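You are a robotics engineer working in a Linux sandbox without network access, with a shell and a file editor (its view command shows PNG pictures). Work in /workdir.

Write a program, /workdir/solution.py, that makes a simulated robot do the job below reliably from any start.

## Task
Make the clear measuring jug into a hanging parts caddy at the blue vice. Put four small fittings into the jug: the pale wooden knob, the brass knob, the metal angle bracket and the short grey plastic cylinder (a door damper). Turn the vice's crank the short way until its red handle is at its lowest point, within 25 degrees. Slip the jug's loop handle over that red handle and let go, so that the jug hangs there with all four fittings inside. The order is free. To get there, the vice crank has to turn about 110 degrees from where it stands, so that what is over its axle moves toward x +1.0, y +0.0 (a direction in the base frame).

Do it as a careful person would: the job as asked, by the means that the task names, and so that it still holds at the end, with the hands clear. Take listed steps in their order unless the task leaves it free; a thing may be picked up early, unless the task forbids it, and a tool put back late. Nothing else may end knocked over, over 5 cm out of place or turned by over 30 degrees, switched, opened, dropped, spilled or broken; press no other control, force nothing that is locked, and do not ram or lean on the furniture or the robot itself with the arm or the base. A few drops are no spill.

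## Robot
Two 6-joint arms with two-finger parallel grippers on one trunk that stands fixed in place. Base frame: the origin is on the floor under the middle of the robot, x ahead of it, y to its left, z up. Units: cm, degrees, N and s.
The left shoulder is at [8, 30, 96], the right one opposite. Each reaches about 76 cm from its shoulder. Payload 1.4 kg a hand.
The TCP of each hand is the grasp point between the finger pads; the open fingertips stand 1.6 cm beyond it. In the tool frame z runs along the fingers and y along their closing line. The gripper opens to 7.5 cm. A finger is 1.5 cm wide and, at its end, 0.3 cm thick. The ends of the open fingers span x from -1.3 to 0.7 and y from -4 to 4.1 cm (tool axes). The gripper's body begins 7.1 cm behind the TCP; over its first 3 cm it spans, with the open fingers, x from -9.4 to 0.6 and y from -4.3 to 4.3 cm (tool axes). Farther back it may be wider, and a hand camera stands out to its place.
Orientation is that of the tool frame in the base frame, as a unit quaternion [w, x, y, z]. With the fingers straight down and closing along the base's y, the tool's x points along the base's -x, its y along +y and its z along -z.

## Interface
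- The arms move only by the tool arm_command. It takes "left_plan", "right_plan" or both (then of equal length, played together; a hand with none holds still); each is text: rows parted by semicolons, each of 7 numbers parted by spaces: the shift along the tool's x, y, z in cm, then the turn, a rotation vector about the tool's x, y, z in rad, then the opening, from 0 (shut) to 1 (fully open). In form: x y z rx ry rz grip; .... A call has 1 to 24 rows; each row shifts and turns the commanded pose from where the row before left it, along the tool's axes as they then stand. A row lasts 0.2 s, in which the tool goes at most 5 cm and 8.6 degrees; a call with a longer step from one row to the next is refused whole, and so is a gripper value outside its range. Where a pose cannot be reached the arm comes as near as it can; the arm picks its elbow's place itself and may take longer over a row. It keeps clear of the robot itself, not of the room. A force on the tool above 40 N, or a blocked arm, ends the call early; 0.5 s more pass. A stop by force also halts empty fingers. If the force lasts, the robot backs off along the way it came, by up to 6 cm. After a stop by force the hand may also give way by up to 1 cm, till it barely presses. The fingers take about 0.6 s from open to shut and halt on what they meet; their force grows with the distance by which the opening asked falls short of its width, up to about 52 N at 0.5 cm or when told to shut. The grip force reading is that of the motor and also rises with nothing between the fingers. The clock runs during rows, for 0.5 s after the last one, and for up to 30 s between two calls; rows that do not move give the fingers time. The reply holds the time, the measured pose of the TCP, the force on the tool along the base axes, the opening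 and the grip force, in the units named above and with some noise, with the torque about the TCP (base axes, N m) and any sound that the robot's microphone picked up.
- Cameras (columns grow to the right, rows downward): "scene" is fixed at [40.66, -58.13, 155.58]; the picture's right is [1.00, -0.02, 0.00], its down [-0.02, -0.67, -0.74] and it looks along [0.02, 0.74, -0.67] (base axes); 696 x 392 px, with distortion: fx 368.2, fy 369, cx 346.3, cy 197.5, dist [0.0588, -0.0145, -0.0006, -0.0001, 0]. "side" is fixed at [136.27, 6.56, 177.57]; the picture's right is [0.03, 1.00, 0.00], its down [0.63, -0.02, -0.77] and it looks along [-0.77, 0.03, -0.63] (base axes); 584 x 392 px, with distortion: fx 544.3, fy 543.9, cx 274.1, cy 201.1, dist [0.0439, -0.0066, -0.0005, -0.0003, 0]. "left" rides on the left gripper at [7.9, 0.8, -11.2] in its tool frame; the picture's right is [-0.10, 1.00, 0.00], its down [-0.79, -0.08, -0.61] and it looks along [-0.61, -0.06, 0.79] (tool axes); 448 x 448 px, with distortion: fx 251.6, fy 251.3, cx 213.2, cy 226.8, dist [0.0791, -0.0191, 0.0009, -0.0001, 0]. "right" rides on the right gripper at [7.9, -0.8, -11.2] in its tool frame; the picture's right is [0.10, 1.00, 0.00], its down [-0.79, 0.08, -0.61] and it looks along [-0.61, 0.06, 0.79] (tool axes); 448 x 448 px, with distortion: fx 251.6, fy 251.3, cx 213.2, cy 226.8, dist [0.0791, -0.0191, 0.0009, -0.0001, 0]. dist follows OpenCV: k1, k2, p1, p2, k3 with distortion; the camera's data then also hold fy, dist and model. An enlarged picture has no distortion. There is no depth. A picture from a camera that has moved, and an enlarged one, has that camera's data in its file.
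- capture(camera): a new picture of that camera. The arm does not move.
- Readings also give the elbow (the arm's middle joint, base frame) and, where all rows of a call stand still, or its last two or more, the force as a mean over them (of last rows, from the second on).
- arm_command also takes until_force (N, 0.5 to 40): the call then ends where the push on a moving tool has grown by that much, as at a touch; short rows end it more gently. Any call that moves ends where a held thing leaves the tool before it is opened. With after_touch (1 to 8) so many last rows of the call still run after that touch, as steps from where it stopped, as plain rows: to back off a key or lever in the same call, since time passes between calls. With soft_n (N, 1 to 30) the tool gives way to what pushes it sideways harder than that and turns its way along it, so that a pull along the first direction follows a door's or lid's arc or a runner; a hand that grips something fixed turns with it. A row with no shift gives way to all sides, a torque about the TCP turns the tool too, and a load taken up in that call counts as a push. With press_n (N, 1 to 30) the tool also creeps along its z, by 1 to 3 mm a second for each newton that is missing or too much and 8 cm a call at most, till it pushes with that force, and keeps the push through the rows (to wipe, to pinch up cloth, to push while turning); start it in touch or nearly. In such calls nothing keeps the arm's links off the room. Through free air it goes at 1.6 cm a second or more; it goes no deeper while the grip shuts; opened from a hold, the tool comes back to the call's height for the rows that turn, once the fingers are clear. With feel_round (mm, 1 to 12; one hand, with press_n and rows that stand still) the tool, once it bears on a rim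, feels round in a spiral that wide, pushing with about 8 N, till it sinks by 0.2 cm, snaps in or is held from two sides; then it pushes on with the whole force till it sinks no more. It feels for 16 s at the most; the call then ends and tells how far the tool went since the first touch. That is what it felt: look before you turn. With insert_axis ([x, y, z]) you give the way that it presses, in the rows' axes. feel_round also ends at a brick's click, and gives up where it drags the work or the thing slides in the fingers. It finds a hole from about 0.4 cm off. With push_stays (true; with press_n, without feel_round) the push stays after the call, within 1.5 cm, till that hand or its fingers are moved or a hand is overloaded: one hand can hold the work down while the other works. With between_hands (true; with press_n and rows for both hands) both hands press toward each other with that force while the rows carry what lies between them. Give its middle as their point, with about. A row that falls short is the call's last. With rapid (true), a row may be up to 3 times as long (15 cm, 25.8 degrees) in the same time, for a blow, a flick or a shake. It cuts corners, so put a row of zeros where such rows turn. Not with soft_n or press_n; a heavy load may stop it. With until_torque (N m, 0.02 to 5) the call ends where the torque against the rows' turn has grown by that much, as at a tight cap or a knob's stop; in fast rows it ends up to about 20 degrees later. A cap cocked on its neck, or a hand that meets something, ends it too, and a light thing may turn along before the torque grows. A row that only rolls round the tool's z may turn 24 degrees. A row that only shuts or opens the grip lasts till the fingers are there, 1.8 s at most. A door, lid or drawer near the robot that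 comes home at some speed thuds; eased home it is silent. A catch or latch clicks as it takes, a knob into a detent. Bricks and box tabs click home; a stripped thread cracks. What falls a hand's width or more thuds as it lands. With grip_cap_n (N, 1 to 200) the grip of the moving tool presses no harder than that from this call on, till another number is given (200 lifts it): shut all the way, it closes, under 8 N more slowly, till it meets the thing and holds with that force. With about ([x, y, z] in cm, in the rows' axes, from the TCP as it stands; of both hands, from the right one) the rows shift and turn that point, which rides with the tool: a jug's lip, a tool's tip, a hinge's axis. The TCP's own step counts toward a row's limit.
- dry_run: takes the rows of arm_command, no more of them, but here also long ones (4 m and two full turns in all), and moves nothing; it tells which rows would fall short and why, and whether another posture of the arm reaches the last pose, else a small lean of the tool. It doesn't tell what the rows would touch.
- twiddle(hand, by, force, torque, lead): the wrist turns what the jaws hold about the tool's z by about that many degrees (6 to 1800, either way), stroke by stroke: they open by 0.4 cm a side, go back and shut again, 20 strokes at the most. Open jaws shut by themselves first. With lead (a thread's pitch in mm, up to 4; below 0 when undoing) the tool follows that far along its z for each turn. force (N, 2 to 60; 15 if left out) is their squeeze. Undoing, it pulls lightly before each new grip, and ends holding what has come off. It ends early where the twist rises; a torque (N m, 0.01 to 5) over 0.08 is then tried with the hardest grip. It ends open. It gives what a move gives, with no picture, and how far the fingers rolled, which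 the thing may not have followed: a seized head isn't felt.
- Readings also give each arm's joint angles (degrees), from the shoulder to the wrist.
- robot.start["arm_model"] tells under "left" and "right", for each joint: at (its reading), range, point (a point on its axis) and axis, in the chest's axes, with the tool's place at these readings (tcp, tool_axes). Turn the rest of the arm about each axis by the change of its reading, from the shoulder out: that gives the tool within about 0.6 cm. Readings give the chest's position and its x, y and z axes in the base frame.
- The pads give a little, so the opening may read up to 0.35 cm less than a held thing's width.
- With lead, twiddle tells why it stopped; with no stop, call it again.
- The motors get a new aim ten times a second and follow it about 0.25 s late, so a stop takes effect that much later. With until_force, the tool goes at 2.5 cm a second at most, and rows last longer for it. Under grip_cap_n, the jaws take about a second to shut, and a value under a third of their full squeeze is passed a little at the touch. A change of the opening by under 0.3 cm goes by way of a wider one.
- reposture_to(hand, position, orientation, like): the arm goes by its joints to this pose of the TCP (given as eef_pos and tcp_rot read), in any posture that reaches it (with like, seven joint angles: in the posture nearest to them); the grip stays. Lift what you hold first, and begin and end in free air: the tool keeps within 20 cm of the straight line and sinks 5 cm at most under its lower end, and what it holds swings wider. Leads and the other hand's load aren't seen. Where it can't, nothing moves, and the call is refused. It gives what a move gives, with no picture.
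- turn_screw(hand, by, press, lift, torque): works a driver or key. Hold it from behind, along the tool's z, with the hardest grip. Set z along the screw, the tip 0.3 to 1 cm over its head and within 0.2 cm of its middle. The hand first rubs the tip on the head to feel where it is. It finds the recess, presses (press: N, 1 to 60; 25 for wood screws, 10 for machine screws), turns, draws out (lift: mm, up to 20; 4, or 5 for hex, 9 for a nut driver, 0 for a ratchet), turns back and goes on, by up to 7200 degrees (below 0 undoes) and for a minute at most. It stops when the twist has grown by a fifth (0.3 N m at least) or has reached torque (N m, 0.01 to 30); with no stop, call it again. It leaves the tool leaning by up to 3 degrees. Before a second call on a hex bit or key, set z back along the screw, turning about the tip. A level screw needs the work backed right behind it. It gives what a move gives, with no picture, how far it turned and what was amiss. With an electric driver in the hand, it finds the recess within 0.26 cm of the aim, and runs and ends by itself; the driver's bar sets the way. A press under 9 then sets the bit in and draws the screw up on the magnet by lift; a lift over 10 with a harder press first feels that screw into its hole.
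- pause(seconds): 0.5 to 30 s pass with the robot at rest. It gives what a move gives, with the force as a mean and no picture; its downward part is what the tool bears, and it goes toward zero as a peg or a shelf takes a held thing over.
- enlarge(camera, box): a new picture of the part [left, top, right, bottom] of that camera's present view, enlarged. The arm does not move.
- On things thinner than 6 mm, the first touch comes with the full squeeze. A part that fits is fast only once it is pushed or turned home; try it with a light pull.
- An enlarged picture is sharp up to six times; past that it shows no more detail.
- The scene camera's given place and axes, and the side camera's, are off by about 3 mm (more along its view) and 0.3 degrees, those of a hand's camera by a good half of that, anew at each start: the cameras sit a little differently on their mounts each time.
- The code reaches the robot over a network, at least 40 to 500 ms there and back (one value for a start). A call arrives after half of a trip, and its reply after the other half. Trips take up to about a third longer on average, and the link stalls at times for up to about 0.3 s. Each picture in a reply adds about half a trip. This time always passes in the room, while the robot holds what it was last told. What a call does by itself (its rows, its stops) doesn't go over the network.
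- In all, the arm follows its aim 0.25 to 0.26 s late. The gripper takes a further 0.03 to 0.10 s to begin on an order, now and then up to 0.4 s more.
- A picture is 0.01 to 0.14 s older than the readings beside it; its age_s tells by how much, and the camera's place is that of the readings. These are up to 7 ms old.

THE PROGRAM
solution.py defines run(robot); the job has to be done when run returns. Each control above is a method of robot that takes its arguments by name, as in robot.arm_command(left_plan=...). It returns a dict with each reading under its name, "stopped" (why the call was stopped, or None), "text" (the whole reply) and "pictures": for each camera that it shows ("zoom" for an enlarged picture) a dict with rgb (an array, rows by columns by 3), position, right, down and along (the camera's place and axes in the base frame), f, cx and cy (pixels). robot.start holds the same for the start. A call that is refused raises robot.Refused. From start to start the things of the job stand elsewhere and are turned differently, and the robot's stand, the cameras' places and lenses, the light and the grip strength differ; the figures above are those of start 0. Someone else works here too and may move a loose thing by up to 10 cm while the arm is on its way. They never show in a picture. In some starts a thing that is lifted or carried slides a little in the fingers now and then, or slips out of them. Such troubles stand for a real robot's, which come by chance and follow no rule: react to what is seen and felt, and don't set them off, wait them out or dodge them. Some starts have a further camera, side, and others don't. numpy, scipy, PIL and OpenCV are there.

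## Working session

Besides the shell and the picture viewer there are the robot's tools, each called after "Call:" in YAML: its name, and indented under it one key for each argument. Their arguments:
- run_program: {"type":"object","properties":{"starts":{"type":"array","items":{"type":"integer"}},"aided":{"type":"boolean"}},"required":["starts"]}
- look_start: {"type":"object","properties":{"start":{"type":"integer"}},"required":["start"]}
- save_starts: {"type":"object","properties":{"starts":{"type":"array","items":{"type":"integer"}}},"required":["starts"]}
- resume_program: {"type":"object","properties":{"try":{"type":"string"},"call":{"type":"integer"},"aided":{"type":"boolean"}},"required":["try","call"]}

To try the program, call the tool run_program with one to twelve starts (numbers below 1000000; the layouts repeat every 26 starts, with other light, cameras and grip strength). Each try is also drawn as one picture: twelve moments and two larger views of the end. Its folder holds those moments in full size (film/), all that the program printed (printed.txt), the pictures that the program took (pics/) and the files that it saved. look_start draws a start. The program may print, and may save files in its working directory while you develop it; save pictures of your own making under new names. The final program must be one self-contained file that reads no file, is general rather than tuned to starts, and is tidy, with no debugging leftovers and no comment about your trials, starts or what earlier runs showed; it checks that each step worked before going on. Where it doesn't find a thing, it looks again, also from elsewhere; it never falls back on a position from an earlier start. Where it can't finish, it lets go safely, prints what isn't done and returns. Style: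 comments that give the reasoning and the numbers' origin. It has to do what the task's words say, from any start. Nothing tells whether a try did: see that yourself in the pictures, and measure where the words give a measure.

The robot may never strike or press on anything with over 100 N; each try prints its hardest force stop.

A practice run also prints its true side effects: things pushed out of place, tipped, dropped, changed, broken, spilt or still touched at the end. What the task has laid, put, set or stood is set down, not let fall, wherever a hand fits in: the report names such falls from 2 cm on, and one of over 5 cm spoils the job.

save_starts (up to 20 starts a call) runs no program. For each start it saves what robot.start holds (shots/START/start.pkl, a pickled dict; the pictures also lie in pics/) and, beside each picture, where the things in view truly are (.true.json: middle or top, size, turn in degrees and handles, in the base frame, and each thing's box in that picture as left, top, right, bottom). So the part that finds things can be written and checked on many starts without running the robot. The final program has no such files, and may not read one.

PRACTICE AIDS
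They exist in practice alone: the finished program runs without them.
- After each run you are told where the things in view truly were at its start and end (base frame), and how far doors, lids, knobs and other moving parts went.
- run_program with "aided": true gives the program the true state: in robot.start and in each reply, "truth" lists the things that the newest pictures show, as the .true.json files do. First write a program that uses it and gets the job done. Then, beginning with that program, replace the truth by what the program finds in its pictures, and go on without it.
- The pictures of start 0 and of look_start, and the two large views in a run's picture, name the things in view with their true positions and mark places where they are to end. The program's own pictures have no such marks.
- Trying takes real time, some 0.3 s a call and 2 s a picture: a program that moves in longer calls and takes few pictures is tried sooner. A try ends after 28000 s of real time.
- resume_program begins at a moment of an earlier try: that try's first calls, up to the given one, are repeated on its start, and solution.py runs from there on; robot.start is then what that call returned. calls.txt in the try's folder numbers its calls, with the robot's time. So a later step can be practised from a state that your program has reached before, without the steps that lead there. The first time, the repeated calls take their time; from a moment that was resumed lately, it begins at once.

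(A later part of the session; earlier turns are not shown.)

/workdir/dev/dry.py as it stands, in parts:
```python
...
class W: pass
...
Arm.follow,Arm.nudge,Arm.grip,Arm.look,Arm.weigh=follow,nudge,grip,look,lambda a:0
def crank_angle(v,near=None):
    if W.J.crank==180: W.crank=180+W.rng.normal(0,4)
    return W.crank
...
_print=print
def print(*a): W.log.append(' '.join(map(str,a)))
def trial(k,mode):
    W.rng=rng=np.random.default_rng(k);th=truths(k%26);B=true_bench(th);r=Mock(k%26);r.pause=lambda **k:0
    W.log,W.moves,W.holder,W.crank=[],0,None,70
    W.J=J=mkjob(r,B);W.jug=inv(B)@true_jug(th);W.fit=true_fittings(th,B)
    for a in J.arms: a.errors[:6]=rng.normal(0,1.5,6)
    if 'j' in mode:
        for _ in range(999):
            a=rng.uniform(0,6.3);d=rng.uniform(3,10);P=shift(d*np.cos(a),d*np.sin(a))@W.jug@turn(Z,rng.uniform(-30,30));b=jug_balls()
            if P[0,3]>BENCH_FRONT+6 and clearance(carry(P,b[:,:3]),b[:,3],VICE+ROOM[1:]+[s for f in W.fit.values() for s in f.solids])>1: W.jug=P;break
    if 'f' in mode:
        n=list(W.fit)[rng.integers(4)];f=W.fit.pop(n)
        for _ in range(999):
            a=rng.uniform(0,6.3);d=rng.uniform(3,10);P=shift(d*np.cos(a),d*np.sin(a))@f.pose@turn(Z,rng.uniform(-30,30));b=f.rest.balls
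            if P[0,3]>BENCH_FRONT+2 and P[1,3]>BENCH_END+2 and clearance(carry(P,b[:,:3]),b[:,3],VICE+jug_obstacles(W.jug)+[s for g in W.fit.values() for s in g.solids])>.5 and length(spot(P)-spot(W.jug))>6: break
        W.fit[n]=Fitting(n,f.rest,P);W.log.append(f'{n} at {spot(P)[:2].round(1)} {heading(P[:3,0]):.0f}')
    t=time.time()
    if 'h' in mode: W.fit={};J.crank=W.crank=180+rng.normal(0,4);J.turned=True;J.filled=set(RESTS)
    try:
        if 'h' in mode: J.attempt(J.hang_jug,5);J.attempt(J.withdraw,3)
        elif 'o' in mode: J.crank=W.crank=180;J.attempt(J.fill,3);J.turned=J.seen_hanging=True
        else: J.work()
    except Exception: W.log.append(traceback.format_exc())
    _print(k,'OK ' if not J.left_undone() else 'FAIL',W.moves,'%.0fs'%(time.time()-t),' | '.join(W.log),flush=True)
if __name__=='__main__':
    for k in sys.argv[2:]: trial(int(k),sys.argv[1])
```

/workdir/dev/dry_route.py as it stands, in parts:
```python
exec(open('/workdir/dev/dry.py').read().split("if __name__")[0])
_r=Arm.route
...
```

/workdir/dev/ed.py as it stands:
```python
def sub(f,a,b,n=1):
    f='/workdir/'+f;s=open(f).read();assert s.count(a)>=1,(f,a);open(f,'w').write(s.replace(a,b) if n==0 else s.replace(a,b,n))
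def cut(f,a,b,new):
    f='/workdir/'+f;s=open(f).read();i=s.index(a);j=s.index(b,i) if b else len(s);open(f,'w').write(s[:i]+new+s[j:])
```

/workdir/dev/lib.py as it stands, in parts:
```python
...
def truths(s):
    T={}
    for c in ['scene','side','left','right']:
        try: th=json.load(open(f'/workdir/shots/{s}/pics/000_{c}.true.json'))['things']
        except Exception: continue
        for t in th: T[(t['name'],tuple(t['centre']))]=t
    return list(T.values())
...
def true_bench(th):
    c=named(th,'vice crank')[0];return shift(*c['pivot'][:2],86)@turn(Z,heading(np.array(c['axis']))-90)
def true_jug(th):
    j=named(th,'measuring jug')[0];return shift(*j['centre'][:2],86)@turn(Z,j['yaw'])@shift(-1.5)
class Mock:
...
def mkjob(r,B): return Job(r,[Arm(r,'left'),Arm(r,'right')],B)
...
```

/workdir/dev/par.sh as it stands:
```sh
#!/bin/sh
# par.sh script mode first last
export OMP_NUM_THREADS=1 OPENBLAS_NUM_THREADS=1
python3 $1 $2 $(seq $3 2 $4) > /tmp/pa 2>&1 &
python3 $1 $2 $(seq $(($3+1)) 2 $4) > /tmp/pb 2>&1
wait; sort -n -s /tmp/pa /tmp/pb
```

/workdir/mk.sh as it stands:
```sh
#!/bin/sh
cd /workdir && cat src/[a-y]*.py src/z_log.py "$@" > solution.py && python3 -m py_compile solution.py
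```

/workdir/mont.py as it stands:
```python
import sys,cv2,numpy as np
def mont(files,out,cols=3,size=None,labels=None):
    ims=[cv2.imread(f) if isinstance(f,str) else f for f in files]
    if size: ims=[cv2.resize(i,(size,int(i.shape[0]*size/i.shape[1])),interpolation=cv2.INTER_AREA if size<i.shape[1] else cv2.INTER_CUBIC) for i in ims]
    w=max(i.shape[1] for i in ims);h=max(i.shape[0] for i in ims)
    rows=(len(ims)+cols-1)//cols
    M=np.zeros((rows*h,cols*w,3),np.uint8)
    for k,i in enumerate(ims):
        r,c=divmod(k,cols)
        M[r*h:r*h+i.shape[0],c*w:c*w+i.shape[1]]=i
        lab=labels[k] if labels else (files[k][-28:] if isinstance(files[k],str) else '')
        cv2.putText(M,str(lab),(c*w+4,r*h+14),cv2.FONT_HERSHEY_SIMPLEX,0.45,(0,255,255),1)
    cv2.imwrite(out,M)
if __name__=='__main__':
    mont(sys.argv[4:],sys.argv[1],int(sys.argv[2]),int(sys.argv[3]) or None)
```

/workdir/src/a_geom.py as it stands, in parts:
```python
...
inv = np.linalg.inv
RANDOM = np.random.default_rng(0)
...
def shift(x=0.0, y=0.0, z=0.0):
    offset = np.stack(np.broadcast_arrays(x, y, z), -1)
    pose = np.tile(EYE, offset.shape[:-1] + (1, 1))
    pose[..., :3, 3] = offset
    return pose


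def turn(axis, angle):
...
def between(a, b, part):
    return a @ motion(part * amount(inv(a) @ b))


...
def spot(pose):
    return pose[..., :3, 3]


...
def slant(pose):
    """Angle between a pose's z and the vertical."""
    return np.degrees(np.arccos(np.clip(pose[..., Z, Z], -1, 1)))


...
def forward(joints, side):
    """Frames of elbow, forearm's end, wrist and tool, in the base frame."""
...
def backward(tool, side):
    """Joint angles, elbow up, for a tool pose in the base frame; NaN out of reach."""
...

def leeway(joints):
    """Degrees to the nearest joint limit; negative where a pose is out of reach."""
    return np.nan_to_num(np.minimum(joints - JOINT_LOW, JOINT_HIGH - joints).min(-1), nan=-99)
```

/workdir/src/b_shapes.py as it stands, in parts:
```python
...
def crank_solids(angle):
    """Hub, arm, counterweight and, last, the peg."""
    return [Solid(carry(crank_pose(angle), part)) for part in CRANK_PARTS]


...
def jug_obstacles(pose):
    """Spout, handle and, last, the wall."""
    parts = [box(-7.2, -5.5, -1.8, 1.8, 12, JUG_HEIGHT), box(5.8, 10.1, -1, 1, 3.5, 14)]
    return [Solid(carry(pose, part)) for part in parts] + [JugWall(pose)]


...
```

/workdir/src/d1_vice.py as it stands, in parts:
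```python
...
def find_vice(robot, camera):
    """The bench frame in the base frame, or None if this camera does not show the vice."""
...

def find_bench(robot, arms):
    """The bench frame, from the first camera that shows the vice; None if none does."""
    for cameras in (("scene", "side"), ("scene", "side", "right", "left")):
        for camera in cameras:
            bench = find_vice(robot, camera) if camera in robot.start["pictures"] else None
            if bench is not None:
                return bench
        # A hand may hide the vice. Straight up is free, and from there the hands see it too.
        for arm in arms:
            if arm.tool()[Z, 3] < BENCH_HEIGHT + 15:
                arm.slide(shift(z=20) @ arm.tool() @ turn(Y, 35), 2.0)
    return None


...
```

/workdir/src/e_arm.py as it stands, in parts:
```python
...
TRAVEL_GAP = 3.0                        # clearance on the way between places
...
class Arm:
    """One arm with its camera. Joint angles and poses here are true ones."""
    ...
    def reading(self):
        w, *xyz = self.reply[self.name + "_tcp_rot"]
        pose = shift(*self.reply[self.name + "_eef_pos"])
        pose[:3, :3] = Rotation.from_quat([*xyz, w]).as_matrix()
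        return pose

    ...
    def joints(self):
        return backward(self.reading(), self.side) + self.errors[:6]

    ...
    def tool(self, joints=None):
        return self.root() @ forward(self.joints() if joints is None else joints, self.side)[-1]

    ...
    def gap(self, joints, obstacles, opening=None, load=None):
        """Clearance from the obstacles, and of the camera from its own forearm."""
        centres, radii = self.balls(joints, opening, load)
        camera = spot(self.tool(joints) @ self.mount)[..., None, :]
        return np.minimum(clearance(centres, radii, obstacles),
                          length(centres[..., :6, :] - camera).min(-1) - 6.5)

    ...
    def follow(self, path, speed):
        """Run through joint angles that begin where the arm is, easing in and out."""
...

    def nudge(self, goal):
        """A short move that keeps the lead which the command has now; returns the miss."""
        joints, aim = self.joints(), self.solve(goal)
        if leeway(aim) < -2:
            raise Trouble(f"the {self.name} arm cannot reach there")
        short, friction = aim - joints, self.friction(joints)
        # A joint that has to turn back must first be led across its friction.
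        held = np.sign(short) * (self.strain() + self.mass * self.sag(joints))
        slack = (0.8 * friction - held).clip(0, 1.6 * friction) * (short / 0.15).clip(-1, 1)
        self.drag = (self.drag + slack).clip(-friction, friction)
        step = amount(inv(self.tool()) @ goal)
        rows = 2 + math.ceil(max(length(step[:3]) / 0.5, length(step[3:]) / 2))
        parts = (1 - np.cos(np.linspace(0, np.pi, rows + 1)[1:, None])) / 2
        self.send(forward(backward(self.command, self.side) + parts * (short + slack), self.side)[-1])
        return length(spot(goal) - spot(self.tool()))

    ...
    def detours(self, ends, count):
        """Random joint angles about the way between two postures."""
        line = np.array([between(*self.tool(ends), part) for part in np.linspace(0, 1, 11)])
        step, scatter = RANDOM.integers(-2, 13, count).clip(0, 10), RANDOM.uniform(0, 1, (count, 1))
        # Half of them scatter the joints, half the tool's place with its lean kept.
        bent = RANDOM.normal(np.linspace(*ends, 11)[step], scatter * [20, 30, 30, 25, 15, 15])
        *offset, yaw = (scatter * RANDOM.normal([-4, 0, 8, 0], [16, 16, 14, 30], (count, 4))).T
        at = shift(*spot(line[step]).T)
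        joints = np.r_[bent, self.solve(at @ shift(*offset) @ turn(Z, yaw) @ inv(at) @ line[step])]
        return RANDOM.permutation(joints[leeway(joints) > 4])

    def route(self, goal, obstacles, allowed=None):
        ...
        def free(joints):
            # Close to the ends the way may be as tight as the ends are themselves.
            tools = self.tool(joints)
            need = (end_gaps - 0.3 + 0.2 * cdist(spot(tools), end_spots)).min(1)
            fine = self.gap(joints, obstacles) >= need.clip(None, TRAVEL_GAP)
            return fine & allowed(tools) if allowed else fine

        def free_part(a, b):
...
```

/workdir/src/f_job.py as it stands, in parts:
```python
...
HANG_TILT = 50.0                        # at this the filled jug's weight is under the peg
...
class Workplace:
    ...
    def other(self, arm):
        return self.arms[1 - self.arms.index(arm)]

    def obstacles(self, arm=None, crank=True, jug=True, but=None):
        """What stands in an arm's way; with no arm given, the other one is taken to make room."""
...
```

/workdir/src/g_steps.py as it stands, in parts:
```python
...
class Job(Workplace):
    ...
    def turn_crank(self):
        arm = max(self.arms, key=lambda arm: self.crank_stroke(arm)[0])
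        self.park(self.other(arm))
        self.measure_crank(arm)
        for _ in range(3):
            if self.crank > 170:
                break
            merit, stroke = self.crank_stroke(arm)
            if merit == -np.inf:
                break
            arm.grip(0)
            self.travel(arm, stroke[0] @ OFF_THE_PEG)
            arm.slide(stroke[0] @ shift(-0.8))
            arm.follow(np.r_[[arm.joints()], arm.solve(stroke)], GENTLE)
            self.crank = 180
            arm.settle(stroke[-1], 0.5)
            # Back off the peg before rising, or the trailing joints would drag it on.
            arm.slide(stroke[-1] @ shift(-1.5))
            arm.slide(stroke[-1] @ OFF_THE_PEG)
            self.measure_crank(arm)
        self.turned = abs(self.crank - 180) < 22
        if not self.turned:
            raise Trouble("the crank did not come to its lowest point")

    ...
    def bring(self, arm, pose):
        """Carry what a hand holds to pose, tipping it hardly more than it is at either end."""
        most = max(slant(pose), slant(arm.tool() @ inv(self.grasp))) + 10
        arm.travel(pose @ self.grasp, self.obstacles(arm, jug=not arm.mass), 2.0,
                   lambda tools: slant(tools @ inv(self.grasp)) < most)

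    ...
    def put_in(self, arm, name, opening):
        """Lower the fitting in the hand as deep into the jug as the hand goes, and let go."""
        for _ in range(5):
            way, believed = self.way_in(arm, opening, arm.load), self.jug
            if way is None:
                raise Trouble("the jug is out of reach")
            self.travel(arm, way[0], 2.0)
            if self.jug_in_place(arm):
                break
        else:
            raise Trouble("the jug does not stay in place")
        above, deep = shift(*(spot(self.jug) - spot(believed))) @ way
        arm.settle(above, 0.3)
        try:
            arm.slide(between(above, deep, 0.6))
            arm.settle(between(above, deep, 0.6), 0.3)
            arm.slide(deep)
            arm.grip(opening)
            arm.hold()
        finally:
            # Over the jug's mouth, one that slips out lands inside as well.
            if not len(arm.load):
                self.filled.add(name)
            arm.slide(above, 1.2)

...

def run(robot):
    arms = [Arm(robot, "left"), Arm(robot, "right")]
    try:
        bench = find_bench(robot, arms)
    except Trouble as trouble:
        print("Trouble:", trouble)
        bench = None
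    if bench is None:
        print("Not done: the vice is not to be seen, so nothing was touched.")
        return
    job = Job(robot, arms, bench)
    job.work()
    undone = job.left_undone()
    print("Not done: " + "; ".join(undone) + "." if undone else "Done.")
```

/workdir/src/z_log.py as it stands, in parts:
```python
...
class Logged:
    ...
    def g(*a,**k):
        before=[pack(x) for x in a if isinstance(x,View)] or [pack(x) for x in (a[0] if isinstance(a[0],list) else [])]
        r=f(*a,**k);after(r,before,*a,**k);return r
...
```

```bash
cd /workdir && cat > /tmp/a.py <<'E'
exec(open('/workdir/dev/lib.py').read())
for k in range(26):
    th=truths(k);B=true_bench(th);J=mkjob(Mock(k),B);out=[];jug=inv(B)@true_jug(th)
    for arm in J.arms:
        s=arm.reading();g=shift(-4,0,20)@s@turn(Y,-25)
        q=backward(np.array([between(s,g,p) for p in np.linspace(0,1,20)]),arm.side)
        gp=arm.gap(q,J.fixed+jug_obstacles(jug)+crank_solids(70))
        out+=[spot(arm.tool(q[-1])).round(),'lee %.0f gap %.1f %.1f end %.1f'%(leeway(q).min(),gp[0],gp.min(),arm.gap(q[-1:],J.obstacles())[0])]
        for t in (-25,35):
            cam=inv(B)@shift(-4,0,20)@s@turn(Y,t)@arm.mount;p=spot(inv(cam)@shift(0,10,5));out.append((p[:2]/p[2]).round(1))
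    print(k,*out)
E
python3 /tmp/a.py
```

```text
0 [-29.  37.  23.] lee 9 gap 5.0 5.0 end 5.0 [-0.5 -0. ] [-0.7  0.9] [-20. -23.  22.] lee 14 gap 5.0 5.0 end 5.0 [ 0.8 -0.1] [0.9 0.6]
1 [-25.  32.  23.] lee 14 gap 4.0 4.0 end 5.0 [-0.5 -0.1] [-0.6  0.7] [-25. -28.  22.] lee 14 gap 5.0 5.0 end 5.0 [ 0.8 -0. ] [1.  0.8]
2 [-25.  32.  23.] lee 14 gap 2.8 2.8 end 5.0 [-0.5 -0.1] [-0.6  0.7] [-26. -28.  22.] lee 13 gap 5.0 5.0 end 5.0 [ 0.8 -0. ] [1.  0.8]
3 [-20.  38.  22.] lee 14 gap 0.8 0.8 end 5.0 [-0.6 -0.1] [-0.7  0.6] [-20. -23.  22.] lee 15 gap 5.0 5.0 end 5.0 [ 0.8 -0.1] [0.9 0.6]
4 [-36.  35.  23.] lee -11 gap 5.0 5.0 end 5.0 [-0.4  0. ] [-0.6  1.1] [-15. -58.  22.] lee 14 gap 5.0 5.0 end 5.0 [ 1.7 -0.1] [1.9 0.5]
5 [-25.  32.  23.] lee 14 gap 2.7 2.7 end 5.0 [-0.4 -0.1] [-0.6  0.8] [-25. -28.  22.] lee 14 gap 5.0 5.0 end 5.0 [ 0.8 -0. ] [1.  0.8]
6 [-36.  35.  23.] lee -11 gap 5.0 5.0 end 5.0 [-0.4  0. ] [-0.6  1.1] [-15. -58.  22.] lee 14 gap 5.0 5.0 end 5.0 [ 1.7 -0.1] [1.8 0.6]
7 [-30.  37.  22.] lee 9 gap 2.9 2.9 end 5.0 [-0.5 -0. ] [-0.7  0.9] [-20. -23.  22.] lee 14 gap 5.0 5.0 end 5.0 [ 0.8 -0.1] [0.9 0.6]
8 [-25.  52.  23.] lee 14 gap 0.5 0.5 end 5.0 [-0.9 -0. ] [-1.1  0.8] [-25.  -8.  22.] lee 14 gap 5.0 5.0 end 5.0 [ 0.3 -0.1] [0.4 0.7]
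9 [-29.  37.  22.] lee 10 gap 4.3 4.3 end 5.0 [-0.5 -0. ] [-0.7  0.9] [-20. -23.  22.] lee 15 gap 5.0 5.0 end 5.0 [ 0.8 -0.1] [0.9 0.6]
10 [-25.  32.  23.] lee 14 gap 4.1 4.1 end 5.0 [-0.4 -0.1] [-0.5  0.8] [-25. -28.  22.] lee 14 gap 5.0 5.0 end 5.0 [ 0.8 -0. ] [1.  0.8]
11 [-25.  42.  23.] lee 13 gap 1.5 1.5 end 5.0 [-0.6 -0. ] [-0.8  0.8] [-25. -18.  22.] lee 14 gap 5.0 5.0 end 5.0 [ 0.6 -0.1] [0.7 0.8]
12 [-25.  32.  23.] lee 14 gap 2.4 2.4 end 5.0 [-0.5 -0.1] [-0.6  0.8] [-25. -28.  22.] lee 14 gap 5.0 5.0 end 5.0 [ 0.8 -0. ] [1.  0.8]
13 [-19.  -8.  22.] lee 9 gap 2.7 2.7 end 5.0 [ 0.5 -0.2] [0.7 0.5] [-10. -68.  22.] lee 14 gap 5.0 5.0 end 5.0 [ 2.2 -0.1] [2.1 0.4]
14 [-25.  32.  24.] lee 11 gap 4.2 3.8 end 5.0 [-0.4 -0.1] [-0.5  0.7] [-25. -28.  22.] lee 14 gap 5.0 5.0 end 5.0 [ 0.8 -0. ] [1.  0.8]
15 [-35.  42.  23.] lee 9 gap 4.0 4.0 end 5.0 [-0.5  0. ] [-0.8  1. ] [-25. -18.  22.] lee 14 gap 5.0 5.0 end 5.0 [ 0.6 -0. ] [0.8 0.8]
16 [-37.  14.  23.] lee 14 gap 5.0 5.0 end 5.0 [-0.6 -0.1] [-0.8  0.7] [  6. -29.  22.] lee 14 gap 5.0 5.0 end 5.0 [ 0.7 -0.1] [0.8 0.7]
17 [-25.  32.  22.] lee 14 gap 4.0 4.0 end 5.0 [-0.4 -0.1] [-0.6  0.8] [-25. -28.  22.] lee 14 gap 5.0 5.0 end 5.0 [ 0.8 -0. ] [1.  0.8]
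18 [-29.  37.  23.] lee 9 gap 4.8 4.8 end 5.0 [-0.5 -0. ] [-0.7  0.9] [-20. -23.  22.] lee 14 gap 5.0 5.0 end 5.0 [ 0.8 -0.1] [0.9 0.6]
19 [-25.  32.  23.] lee 14 gap 2.5 2.5 end 5.0 [-0.4 -0.1] [-0.5  0.7] [-25. -28.  22.] lee 15 gap 5.0 5.0 end 5.0 [ 0.8 -0. ] [1.  0.8]
20 [-25.  32.  23.] lee 15 gap 3.9 3.9 end 5.0 [-0.5 -0.1] [-0.6  0.7] [-25. -28.  22.] lee 15 gap 5.0 5.0 end 5.0 [ 0.8 -0. ] [1.  0.8]
21 [-25.  32.  23.] lee 14 gap 3.9 3.9 end 5.0 [-0.4 -0.1] [-0.6  0.8] [-25. -28.  22.] lee 14 gap 5.0 5.0 end 5.0 [ 0.8 -0. ] [1.  0.8]
22 [-25.  32.  23.] lee 13 gap 4.3 4.3 end 5.0 [-0.5 -0.1] [-0.6  0.8] [-25. -28.  22.] lee 14 gap 5.0 5.0 end 5.0 [ 0.8 -0. ] [1.  0.8]
23 [-25.  32.  23.] lee 14 gap 2.4 2.4 end 5.0 [-0.4 -0.1] [-0.6  0.7] [-25. -28.  22.] lee 14 gap 5.0 5.0 end 5.0 [ 0.8 -0. ] [1.  0.8]
24 [-20.  37.  23.] lee 14 gap 0.9 0.9 end 5.0 [-0.6 -0.1] [-0.7  0.6] [-20. -23.  22.] lee 14 gap 5.0 5.0 end 5.0 [ 0.8 -0.1] [0.9 0.6]
25 [-26.  32.  23.] lee 11 gap 3.8 3.8 end 5.0 [-0.4 -0.1] [-0.6  0.8] [-25. -28.  22.] lee 14 gap 5.0 5.0 end 5.0 [ 0.8 -0. ] [1.  0.8]
```

```bash
cd /workdir && cat > /tmp/a.py <<'E'
exec(open('/workdir/dev/lib.py').read())
for k in range(26):
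    th=truths(k);B=true_bench(th);J=mkjob(Mock(k),B);out=[];jug=inv(B)@true_jug(th)
    for arm in J.arms:
        q0=arm.joints();q=np.linspace(q0,q0+[0,-40,0,10,0,0],20)
        gp=arm.gap(q,J.fixed+jug_obstacles(jug)+crank_solids(70))
        out+=[q0.round(),spot(arm.tool(q[-1])).round(),'lee %.0f gap %.1f %.1f end %.1f'%(leeway(q).min(),gp[0],gp.min(),arm.gap(q[-1:],J.obstacles())[0])]
    print(k,*out)
E
python3 /tmp/a.py
```

```text
0 [  0.   8. 118.  54.  90.  -0.] [-30.  37.  17.] lee 24 gap 5.0 5.0 end 5.0 [ 0. 27. 93. 60. 90. -0.] [-23. -23.  23.] lee 18 gap 5.0 5.0 end 5.0
1 [-0. 27. 93. 60. 90. -0.] [-28.  32.  23.] lee 18 gap 4.0 4.0 end 5.0 [-0. 27. 93. 60. 90. -0.] [-28. -28.  23.] lee 18 gap 5.0 5.0 end 5.0
2 [-0. 27. 93. 60. 90. -0.] [-28.  32.  23.] lee 18 gap 2.8 2.8 end 5.0 [ 0. 27. 93. 60. 90. -0.] [-28. -28.  23.] lee 18 gap 5.0 5.0 end 5.0
3 [-0. 27. 93. 60. 90. -0.] [-23.  37.  23.] lee 18 gap 0.8 0.8 end 5.0 [-0. 27. 93. 60. 90. -0.] [-23. -23.  23.] lee 18 gap 5.0 5.0 end 5.0
4 [-62.  23.  98.  58.  91. -62.] [-35.  29.  23.] lee 20 gap 5.0 5.0 end 5.0 [-0. 27. 93. 60. 90. -0.] [-18. -58.  23.] lee 18 gap 5.0 5.0 end 5.0
5 [ 0. 27. 93. 60. 90. -0.] [-28.  32.  23.] lee 18 gap 2.7 2.7 end 5.0 [-0. 27. 93. 60. 90. -0.] [-28. -28.  23.] lee 18 gap 5.0 5.0 end 5.0
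6 [-62.  23.  98.  59.  91. -62.] [-35.  29.  23.] lee 19 gap 5.0 5.0 end 5.0 [ 0. 27. 93. 60. 90. -0.] [-18. -58.  23.] lee 18 gap 5.0 5.0 end 5.0
7 [  0.   8. 118.  54.  90.  -0.] [-30.  37.  17.] lee 24 gap 2.9 2.9 end 5.0 [-0. 27. 93. 60. 90. -0.] [-23. -23.  23.] lee 18 gap 5.0 5.0 end 5.0
8 [ 0. 27. 93. 60. 90. -0.] [-28.  52.  23.] lee 18 gap 0.5 0.5 end 5.0 [ 0. 27. 93. 60. 90. -0.] [-28.  -8.  23.] lee 18 gap 5.0 5.0 end 5.0
9 [ -0.   8. 118.  53.  90.  -0.] [-30.  37.  17.] lee 25 gap 4.3 4.3 end 5.0 [ 0. 27. 93. 60. 90. -0.] [-23. -23.  23.] lee 18 gap 5.0 5.0 end 5.0
10 [ 0. 27. 93. 60. 90. -0.] [-28.  32.  23.] lee 18 gap 4.1 4.1 end 5.0 [ 0. 27. 93. 60. 90. -0.] [-28. -28.  23.] lee 18 gap 5.0 5.0 end 5.0
11 [ 0. 27. 93. 60. 90. -0.] [-28.  42.  23.] lee 18 gap 1.5 1.5 end 5.0 [-0. 27. 93. 60. 90. -0.] [-28. -18.  23.] lee 18 gap 5.0 5.0 end 5.0
12 [-0. 27. 93. 60. 90. -0.] [-28.  32.  23.] lee 18 gap 2.4 2.4 end 5.0 [ 0. 27. 93. 60. 90. -0.] [-28. -28.  23.] lee 18 gap 5.0 5.0 end 5.0
13 [ -0.   8. 118.  54.  90.  -0.] [-20.  -8.  17.] lee 24 gap 2.7 2.7 end 5.0 [ 0. 27. 94. 60. 90. -0.] [-13. -68.  23.] lee 18 gap 5.0 5.0 end 5.0
14 [ 0. 26. 92. 62. 90. -0.] [-29.  32.  24.] lee 16 gap 4.2 3.5 end 5.0 [ 0. 27. 93. 60. 90. -0.] [-28. -28.  23.] lee 18 gap 5.0 5.0 end 5.0
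15 [  0.   8. 118.  54.  90.  -0.] [-35.  42.  17.] lee 24 gap 4.0 4.0 end 5.0 [-0. 27. 93. 60. 90. -0.] [-28. -18.  23.] lee 18 gap 5.0 5.0 end 5.0
16 [ 0. 27. 93. 60. 90. -0.] [-39.  12.  23.] lee 18 gap 5.0 5.0 end 5.0 [-0. 27. 93. 60. 90. -0.] [  4. -31.  23.] lee 18 gap 5.0 5.0 end 5.0
17 [ 0. 27. 93. 60. 90. -0.] [-28.  32.  23.] lee 18 gap 4.0 4.0 end 5.0 [-0. 27. 93. 60. 90. -0.] [-28. -28.  23.] lee 18 gap 5.0 5.0 end 5.0
18 [ -0.   8. 118.  54.  90.  -0.] [-30.  37.  17.] lee 24 gap 4.8 4.8 end 5.0 [ 0. 27. 93. 60. 90. -0.] [-23. -23.  23.] lee 18 gap 5.0 5.0 end 5.0
19 [ 0. 27. 93. 60. 90. -0.] [-28.  32.  23.] lee 18 gap 2.5 2.5 end 5.0 [-0. 27. 93. 60. 90. -0.] [-28. -28.  23.] lee 18 gap 5.0 5.0 end 5.0
20 [-0. 27. 93. 60. 90. -0.] [-28.  32.  23.] lee 18 gap 3.9 3.9 end 5.0 [-0. 27. 93. 59. 90. -0.] [-28. -28.  23.] lee 19 gap 5.0 5.0 end 5.0
21 [ 0. 27. 93. 60. 90. -0.] [-28.  32.  23.] lee 18 gap 3.9 3.9 end 5.0 [ 0. 27. 93. 60. 90. -0.] [-28. -28.  23.] lee 18 gap 5.0 5.0 end 5.0
22 [-0. 27. 93. 61. 90. -0.] [-28.  32.  23.] lee 17 gap 4.3 4.3 end 5.0 [ 0. 27. 93. 60. 90. -0.] [-28. -28.  23.] lee 18 gap 5.0 5.0 end 5.0
23 [ 0. 27. 93. 60. 90. -0.] [-28.  32.  23.] lee 18 gap 2.4 2.4 end 5.0 [-0. 27. 93. 60. 90. -0.] [-28. -28.  23.] lee 18 gap 5.0 5.0 end 5.0
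24 [ 0. 27. 93. 60. 90. -0.] [-23.  37.  23.] lee 18 gap 0.9 0.9 end 5.0 [-0. 27. 93. 60. 90. -0.] [-23. -23.  23.] lee 18 gap 5.0 5.0 end 5.0
25 [ 0. 27. 92. 62. 90. -0.] [-29.  32.  23.] lee 16 gap 3.8 3.8 end 5.0 [-0. 27. 93. 60. 90. -0.] [-28. -28.  23.] lee 18 gap 5.0 5.0 end 5.0
```

```bash
cd /workdir && cat > /tmp/e.py <<'E'
exec(open('/workdir/dev/ed.py').read())
cut('src/d1_vice.py','def find_bench(robot, arms):','def crank_angle(','''def find_bench(robot, cameras):
    """The bench frame, from the first of these cameras that shows the vice; None if none does."""
    for camera in cameras:
        bench = find_vice(robot, camera) if camera in robot.start["pictures"] else None
        if bench is not None:
            return bench
    return None


''')
sub('src/e_arm.py','''    def nudge(self, goal):''','''    def rise(self):
        """Swing up from the shoulder: from close to the bench, the one way that is sure to be free."""
        self.follow([self.joints(), self.joints() + [0, -40, 0, 10, 0, 0]], 2.0)

    def nudge(self, goal):''')
cut('src/g_steps.py','def run(robot):','    job = Job(robot','''def run(robot):
    arms = [Arm(robot, "left"), Arm(robot, "right")]
    bench = find_bench(robot, ("scene", "side"))
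    for arm in arms:
        try:
            arm.rise()
        except Trouble as trouble:
            print("Trouble:", trouble)
    if bench is None:
        # A hand may have hidden the vice, and from up here the hands' cameras see it too.
        bench = find_bench(robot, ("scene", "side", "right", "left"))
    if bench is None:
        print("Not done: the vice is not to be seen, so nothing was touched.")
        return
''')
sub('dev/dry.py',"    t=time.time()\n","    t=time.time()\n    for a in J.arms: a.rise()\n")
E
python3 /tmp/e.py; time dev/par.sh dev/dry.py jh 0 51
```

```text
0 OK  20 3s l-103/40 | hung tilt 50
1 OK  19 3s l-100/50 | hung tilt 45
2 OK  20 4s JUGGAP 0.1 left [-26.  33.  24.] | l-103/40 | hung tilt 50
3 OK  30 9s JUGGAP -1.9 left [-23.  36.  24.] | l-47/30>[-10.  44.] | l-137/30 | hung tilt 50
4 OK  32 8s l98/60>[-10.  31.] | l-62/30 | hung tilt 45
5 OK  20 3s JUGGAP -0.9 left [-28.  33.  24.] | l-118/40 | hung tilt 50
6 OK  45 9s l-50/50>[-10.  31.] | l55/50>[-10.  33.] | l-62/30 | hung tilt 50
7 OK  34 8s l-155/50>[-11.  40.] | l-103/40 | hung tilt 50
8 OK  37 5s l-88/40>[-10.  34.] | r-55/50 | hung tilt 35
9 OK  20 4s l-103/40 | hung tilt 45
10 OK  31 7s l-58/40>[-11.  33.] | l-103/40 | hung tilt 50
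11 OK  48 14s JUGGAP -0.9 left [-28.  42.  21.] | l155/50>[-11.  43.] | l-133/40 | Trouble: the jug cannot be hung as it sits in the fingers | l70/50 | hung tilt 25
12 OK  32 6s l-55/50>[-11.  33.] | l-103/40 | hung tilt 45
13 OK  42 16s l53/60>[-11.  31.] | l-58/40 | Trouble: the left arm has no free way | l-92/30 | hung tilt 25
14 OK  19 3s JUGGAP -2.2 left [-27.  31.  26.] | l-103/40 | hung tilt 45
15 OK  20 4s l-130/50 | hung tilt 35
16 FAIL 5 10s Trouble: no hand can take the jug | Trouble: no hand can take the jug | Trouble: no hand can take the jug | Trouble: no hand can take the jug | Trouble: no hand can take the jug
17 OK  19 3s l-103/40 | hung tilt 50
18 OK  32 8s l125/50>[-11.  52.] | l-133/40 | hung tilt 50
19 OK  19 3s JUGGAP -0.3 left [-27.  33.  22.] | l-103/40 | hung tilt 50
20 OK  19 2s l-88/40 | hung tilt 50
21 OK  31 7s l-142/60>[-11.  35.] | l-88/40 | hung tilt 50
22 OK  31 6s JUGGAP -0.1 left [-28.  34.  25.] | l-40/50>[-11.  33.] | l-103/40 | hung tilt 50
23 OK  31 8s l155/50>[-11.  32.] | l-103/40 | hung tilt 50
24 OK  20 3s l-130/50 | hung tilt 50
25 OK  20 3s l-103/40 | hung tilt 50
26 OK  29 9s l-58/40>[-10.  50.] | l-137/30 | hung tilt 50
27 OK  31 8s l40/50>[-11.  32.] | l-118/40 | hung tilt 50
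28 OK  20 4s l-115/50 | hung tilt 45
29 OK  35 8s l-155/50>[-11.  40.] | l-103/40 | hung tilt 40
30 OK  22 6s l-55/50 | hung tilt 35
31 OK  19 3s JUGGAP -0.2 left [-27.  33.  22.] | l-103/40 | hung tilt 45 | GAP -9.3 left [-31.  46.  19.]
32 OK  31 10s l50/50>[-11.  35.] | l-62/30 | hung tilt 50
33 OK  33 8s l-50/50>[-9. 36.] | l-133/40 | hung tilt 50
34 OK  33 5s l118/40>[-11.  34.] | r-55/50 | hung tilt 30
35 OK  32 7s l-43/40>[-10.  36.] | l-137/30 | hung tilt 50
36 OK  31 5s JUGGAP -1.8 left [-28.  33.  23.] | l148/40>[-11.  32.] | l-103/40 | hung tilt 50
37 OK  31 8s l-47/40>[-11.  42.] | l-130/50 | hung tilt 25
38 OK  22 5s l-73/40 | hung tilt 50
39 OK  33 7s l68/60>[-11.  31.] | l-62/30 | hung tilt 40
40 OK  19 3s l-100/50 | hung tilt 40
41 OK  21 7s l-133/40 | hung tilt 40
42 FAIL 5 11s Trouble: no hand can take the jug | Trouble: no hand can take the jug | Trouble: no hand can take the jug | Trouble: no hand can take the jug | Trouble: no hand can take the jug
43 OK  41 12s l-100/50 | Trouble: the left arm has no free way | l115/50>[-11.  33.] | l-122/30 | hung tilt 50
44 OK  33 8s l140/50>[-10.  32.] | l-137/30 | hung tilt 50
45 OK  20 4s JUGGAP -1.4 left [-28.  32.  23.] | l-103/40 | hung tilt 50
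46 OK  21 4s l-100/50 | hung tilt 45
47 OK  30 7s JUGGAP -2.3 left [-26.  32.  25.] | l-155/50>[-10.  40.] | l-103/40 | hung tilt 45
48 OK  32 7s JUGGAP -0.2 left [-29.  33.  22.] | l-155/50>[-11.  35.] | l-103/40 | hung tilt 50
49 OK  31 8s JUGGAP -0.0 left [-26.  32.  22.] | l152/40>[-11.  31.] | l-103/40 | hung tilt 50
50 OK  20 5s l-118/40 | hung tilt 50
51 OK  21 3s l-100/50 | hung tilt 40
real	2m54.634s
user	4m59.643s
sys	0m25.512s
```

```bash
cd /workdir && cat > /tmp/a.py <<'E'
import sys
src=open('/workdir/dev/dry.py').read().replace("if __name__=='__main__':","if 0:")
exec(src)
_r=Arm.route
def route(arm,goal,obstacles,allowed=None):
    ends=np.array([arm.joints(),goal]);g=arm.gap(ends,obstacles)
    try: r=_r(arm,goal,obstacles,allowed)
    except Trouble:
        _print('FAILED',arm.name,ends.round(),spot(arm.tool(ends)).round(),g,None if allowed is None else allowed(arm.tool(ends)),[(i,arm.gap(ends,[o]).round(1)) for i,o in enumerate(obstacles) if arm.gap(ends,[o]).min()<2]);raise
    _print(arm.name,len(r),spot(arm.tool(np.array(r))).round().tolist(),g.round(1),'other',spot(W.J.other(arm).tool()).round());return r
Arm.route=route
for k in sys.argv[2:]: trial(int(k),sys.argv[1])
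E
cp /tmp/a.py dev/dry_why.py; OMP_NUM_THREADS=1 python3 - <<'E'
import subprocess
print(subprocess.run('python3 dev/dry_why.py jh 1 3 5 7 9 11 13 15 17 19 21 23 25 27 29 31 33 35 37 39 41 43 > /tmp/o.txt; grep -n FAILED -A3 /tmp/o.txt; grep -B9 "^31 " /tmp/o.txt',shell=True,capture_output=True,text=True).stdout)
E
```

```text
71:FAILED left [[-42.  29.  66.  49. 109.  18.]
72- [ 38.  24. 148. -49. 154.  47.]] [[ -5.  29.  15.]
73- [ -4. -19.  -2.]] [2.34 2.62] [ True  True] []
74-left 2 [[-5.0, 29.0, 15.0], [-5.0, 29.0, 15.0]] [2.3 2.3] other [-16. -82.  19.]
--
226:FAILED left [[-11.  37.  60.  38.  67. -26.]
227- [ 58.  91.  41. -49. 139. -18.]] [[  2.  39.  15.]
228- [ -8. -19.  -5.]] [2.5  2.32] [ True  True] []
229-left 2 [[2.0, 39.0, 15.0], [2.0, 39.0, 15.0]] [2.5 2.5] other [-31. -42.  19.]
left 4 [[-12.0, -9.0, -2.0], [-12.0, 6.0, 12.0], [-17.0, 33.0, 14.0], [-26.0, 51.0, 19.0]] [3.8 5. ] other [-26. -37.  19.]
29 OK  35 10s l-155/50>[-11.  40.] | l-103/40 | hung tilt 40
right 2 [[-27.0, -28.0, 22.0], [-31.0, -42.0, 19.0]] [5. 5.] other [-27.  33.  22.]
left 2 [[-27.0, 33.0, 22.0], [-23.0, 29.0, 31.0]] [5. 5.] other [-31. -42.  19.]
left 2 [[-23.0, 29.0, 31.0], [-5.0, 34.0, 20.0]] [5. 5.] other [-31. -42.  19.]
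left 5 [[-4.0, 29.0, 15.0], [-2.0, 23.0, 28.0], [-9.0, -4.0, 45.0], [-14.0, -25.0, 6.0], [-7.0, -19.0, -6.0]] [2.5 2.3] other [-31. -42.  19.]
right 2 [[-31.0, -42.0, 19.0], [-11.0, -6.0, 19.0]] [5. 5.] other [ -7. -19.  -6.]
right 2 [[-11.0, -6.0, 19.0], [-31.0, -42.0, 19.0]] [5. 5.] other [-11. -10.  -3.]
left 3 [[-11.0, -10.0, -3.0], [-51.0, 39.0, 71.0], [-31.0, 46.0, 19.0]] [2.4 5. ] other [-31. -42.  19.]
31 OK  19 3s JUGGAP -0.2 left [-27.  33.  22.] | l-103/40 | hung tilt 45 | GAP -9.3 left [-31.  46.  19.]
```

```bash
cd /workdir && cat > /tmp/e.py <<'E'
exec(open('/workdir/dev/ed.py').read())
sub('src/a_geom.py','''def leeway(joints):''','''def outreach(joints):
    """How far the wrist stands ahead of the shoulder's upright axis; across that the arm flips."""
    return forward(joints * [0, 1, 1, 1, 1, 1], 1)[2][..., X, 3] - 6


def leeway(joints):''')
sub('src/e_arm.py','''            fine = self.gap(joints, obstacles) >= need.clip(None, TRAVEL_GAP)
''','''            fine = self.gap(joints, obstacles) >= need.clip(None, TRAVEL_GAP)
            fine &= outreach(joints) > min(10, outreach(ends).min() - 1)
''')
sub('src/e_arm.py','''"""Random joint angles about the way between two postures."""''','''"""Random joint angles about the way between two postures, the near ones mostly first."""''')
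sub('src/e_arm.py','''        return RANDOM.permutation(joints[leeway(joints) > 4])
''','''        joints = joints[np.argsort(RANDOM.uniform(0.1, np.tile(scatter[:, 0], 2) + 0.1))]
        return joints[leeway(joints) > 4]
''')
sub('src/e_arm.py','''            for _ in range(3):
                for i in range(len(way) - 2, 0, -1):''','''            for _ in range(5):
                for i in range(len(way) - 2, 0, -1):''')
sub('src/g_steps.py','''        """Carry what a hand holds to pose, tipping it hardly more than it is at either end."""
        most = max(slant(pose), slant(arm.tool() @ inv(self.grasp))) + 10
''','''        """Carry what a hand holds to pose: upright if it can stay so, and never tipped to spill."""
        most = max(slant(pose), slant(arm.tool() @ inv(self.grasp)))
        most = 10 + (most if most < 15 else max(most, HANG_TILT + 5))
''')
E
python3 /tmp/e.py; export OMP_NUM_THREADS=1; (python3 dev/dry_why.py jh $(seq 1 2 45) > /tmp/o1.txt & python3 dev/dry_why.py jh $(seq 52 1 74) > /tmp/o2.txt; wait); cat /tmp/o1.txt /tmp/o2.txt | grep -E "^[0-9]+ (OK|FAIL)" | grep -E "Trouble| GAP"; cat /tmp/o1.txt /tmp/o2.txt | grep -E "^(left|right) [4-9]" | sed 's/\.0//g' | head -40; cat /tmp/o1.txt /tmp/o2.txt | grep -E "^(left|right)" | awk '{print $2}' | sort | uniq -c
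```

```text
11 OK  51 15s JUGGAP -0.9 left [-28.  42.  21.] | l122/40>[-11.  43.] | l-133/40 | Trouble: the jug cannot be hung as it sits in the fingers | l70/50 | hung tilt 25
68 FAIL 5 13s Trouble: no hand can take the jug | Trouble: no hand can take the jug | Trouble: no hand can take the jug | Trouble: no hand can take the jug | Trouble: no hand can take the jug
left 5 [[-1, 53, 15], [-23, 17, 26], [-25, -10, 13], [-14, -21, 4], [-8, -19, -5]] [1.8 2.3] other [-31. -42.  19.]
left 5 [[-16, 34, 15], [-8, 25, 25], [-8, 3, 33], [-13, -23, -3], [-9, -17, -8]] [2.5 2.3] other [-26. -37.  19.]
left 4 [[-13, -9, -6], [-16, 4, 5], [-15, 33, 12], [-26, 51, 19]] [2.5 5. ] other [-26. -37.  19.]
left 5 [[-5, 34, 15], [-6, 23, 30], [-15, -9, 28], [-15, -26, 3], [-8, -18, -7]] [2.5 2.3] other [-31. -42.  19.]
left 6 [[-16, 33, 15], [-11, 25, 31], [-11, -10, 23], [-11, -22, -1], [-9, -18, -5], [-8, -17, -6]] [2.5 2.1] other [-26. -37.  19.]
left 4 [[-12, -9, -4], [-12, 3, 6], [-16, 29, 11], [-26, 51, 19]] [1.9 5. ] other [-26. -37.  19.]
left 5 [[-2, 45, 15], [-3, 22, 28], [-13, -3, 33], [-9, -24, -3], [-8, -17, -6]] [2.5 2.1] other [-26. -37.  19.]
left 4 [[-12, -9, -3], [-12, 2, 4], [-20, 27, 10], [-26, 51, 19]] [2.8 5. ] other [-26. -37.  19.]
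left 5 [[-7, 39, 15], [-4, 11, 37], [-7, -6, 32], [-24, -22, -3], [-11, -16, -6]] [2.5 2. ] other [-31. -32.  19.]
left 5 [[-11, -16, -6], [-14, -18, -4], [-16, -8, 35], [-20, 11, 40], [-10, 34, 15]] [1.9 2.5] other [-31. -32.  19.]
left 5 [[-12, 45, 15], [-2, 25, 31], [-17, -9, 46], [-7, -9, -1], [-7, -9, -1]] [2.5 2.7] other [-31. -32.  19.]
left 4 [[-9, -1, 2], [-11, 1, 3], [-21, 28, 14], [-31, 56, 19]] [2.9 4.8] other [-31. -32.  19.]
left 4 [[-9, 44, 16], [-14, 43, 17], [-15, 42, 18], [-11, 38, 16]] [2.5 2.5] other [-16. -82.  19.]
left 6 [[-5, 30, 15], [-3, 28, 21], [-2, 15, 41], [-2, -8, 31], [1, -29, 6], [-4, -19, -2]] [2.5 2.6] other [-16. -82.  19.]
left 5 [[4, 42, 15], [-5, 19, 35], [-5, -5, 36], [-17, -20, 1], [-12, -16, -4]] [2.5 1.9] other [-31. -32.  19.]
left 4 [[-15, -8, -3], [-12, 5, 5], [-15, 23, 8], [-31, 56, 19]] [4.6 4.8] other [-31. -32.  19.]
left 5 [[-6, 32, 15], [-7, 21, 43], [-4, -6, 33], [-10, -23, -2], [-8, -19, -6]] [2.5 2.3] other [-31. -42.  19.]
left 7 [[-5, 29, 15], [-8, 26, 17], [-15, 21, 20], [-16, 14, 26], [-22, -1, 22], [-21, -18, 7], [-8, -19, -6]] [2.5 2.3] other [-31. -42.  19.]
left 4 [[-11, -10, -4], [-11, -2, 4], [-16, 18, 8], [-31, 46, 19]] [2.1 5. ] other [-31. -42.  19.]
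left 4 [[6, 49, 16], [-10, 29, 31], [-15, 37, 19], [-16, 39, 16]] [2.5 2.5] other [-31. -42.  19.]
left 7 [[-15, 34, 15], [-11, 25, 25], [-3, 3, 30], [-5, -17, 18], [-11, -24, 1], [-8, -20, -4], [-8, -18, -5]] [2.5 2.1] other [-31. -42.  19.]
left 5 [[-7, 30, 15], [-8, 24, 39], [-18, -28, 20], [-11, -20, -4], [-7, -19, -6]] [2.5 2.3] other [-31. -42.  19.]
left 5 [[-5, 34, 15], [-4, 16, 37], [-10, -21, 30], [-11, -24, -0], [-8, -19, -6]] [2.5 2.3] other [-31. -42.  19.]
left 4 [[-11, -11, -4], [-13, 2, 10], [-13, 28, 13], [-31, 46, 19]] [2.3 5. ] other [-31. -42.  19.]
left 6 [[-8, 27, 15], [-9, 25, 21], [-10, 17, 37], [-16, -13, 25], [-17, -20, -1], [-7, -18, -7]] [2.5 2.3] other [-31. -42.  19.]
left 5 [[-15, 42, 15], [-21, 22, 22], [-35, 9, 27], [-12, -18, -5], [-8, -17, -6]] [2.5 2.1] other [-26. -37.  19.]
left 4 [[-12, -9, -2], [-12, 1, 3], [-12, 19, 8], [-26, 51, 19]] [3.8 5. ] other [-26. -37.  19.]
left 5 [[-4, 29, 15], [-1, 22, 34], [-7, 1, 43], [-12, -28, 2], [-7, -19, -6]] [2.5 2.3] other [-31. -42.  19.]
left 4 [[-4, 46, 15], [-5, 45, 17], [-10, 41, 26], [-6, 41, 15]] [2.5 2.5] other [-26. -37.  19.]
left 7 [[-7, 33, 15], [-2, 26, 23], [2, 19, 27], [-1, 8, 32], [-14, -22, 20], [-10, -20, -6], [-9, -17, -8]] [2.5 2.3] other [-26. -37.  19.]
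left 4 [[-13, 47, 15], [-14, 42, 16], [-13, 37, 17], [-8, 34, 15]] [2.5 2.5] other [-26. -37.  19.]
left 8 [[-15, 36, 15], [-17, 26, 18], [-22, 15, 21], [-23, -4, 22], [-21, -16, 14], [-18, -11, -1], [-13, -14, -8], [-9, -17, -8]] [2.5 2.3] other [-26. -37.  19.]
left 4 [[-13, -9, -6], [-15, -13, 1], [-19, 22, 6], [-26, 51, 19]] [2.3 5. ] other [-26. -37.  19.]
left 4 [[1, 38, 15], [-6, 42, 17], [-12, 46, 17], [-15, 50, 15]] [2.5 2.5] other [-31. -32.  19.]
left 6 [[-5, 51, 15], [3, 29, 24], [-10, -6, 41], [-13, -21, 16], [-12, -17, -2], [-11, -16, -3]] [2.5 1.9] other [-31. -32.  19.]
left 4 [[-13, 48, 16], [-12, 44, 17], [-12, 42, 18], [-11, 36, 16]] [2.5 2.3] other [-16. -82.  19.]
left 4 [[-6, 27, 15], [-5, 15, 47], [-5, -27, 14], [-4, -19, -2]] [2.3 2.6] other [-16. -82.  19.]
left 5 [[-8, 47, 15], [-5, 14, 44], [-13, -17, 23], [-16, -18, -2], [-11, -16, -6]] [2.5 2. ] other [-31. -32.  19.]
left 4 [[-14, -7, -4], [-12, 2, 10], [-19, 31, 13], [-31, 56, 19]] [4.3 4.8] other [-31. -32.  19.]
left 5 [[2, 39, 15], [-13, 19, 26], [-21, -2, 26], [-18, -23, 9], [-8, -19, -5]] [2.5 2.3] other [-31. -42.  19.]
    287 2
     50 3
     31 4
     23 5
     15 6
      7 7
      2 8
```

```bash
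cd /workdir && ./mk.sh && time dev/par.sh dev/dry.py fo 0 25 | cut -c1-260
```

```text
0 OK  55 9s bracket at [-13.7  17.9] 171
1 OK  58 9s second knob at [ 4.3 33.6] -84
2 OK  54 8s damper at [-10.6  31.9] -117
3 OK  53 9s bracket at [-13.9  19.7] -1
4 OK  53 11s second knob at [ 6.9 28.8] 57
5 OK  54 8s bracket at [-13.2  13. ] 95
6 OK  66 14s damper at [-2.6 27.7] -162 | l50/50>[-11.  44.]
7 OK  57 11s damper at [-12.2  14.8] 172
8 OK  54 8s first knob at [-10.5  13.1] -171 | JUGGAP -0.7 left [-28.  52.  25.]
9 OK  53 8s damper at [-10.9  26.1] 158
10 OK  52 8s damper at [-12.1  33.8] -174
11 OK  55 7s bracket at [-12.2  13.3] 64 | JUGGAP -0.9 left [-28.  42.  21.]
12 OK  52 8s bracket at [-12.7  14.1] -76
13 OK  55 9s second knob at [-9.3 28.6] 96
14 OK  52 9s first knob at [-13.8  11.1] -15
15 OK  52 8s second knob at [-11.7  29.5] 148
16 OK  51 7s bracket at [-13.7  13.1] -46
17 OK  57 9s damper at [-12.1  24.4] 168
18 OK  52 10s damper at [-13.   20.4] -134
19 OK  59 11s second knob at [-9.6 25.1] 65
20 OK  55 11s damper at [-6.4 27.6] -162
21 OK  56 9s damper at [-7.8 28.6] -64
22 OK  53 10s bracket at [-11.2  21.1] 79
23 OK  52 9s bracket at [-12.8  14.5] 82
24 OK  56 8s bracket at [-12.2  18.6] -97
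25 OK  52 11s bracket at [-11.1  13.6] 93
real	2m0.699s
user	3m40.267s
sys	0m16.005s
```

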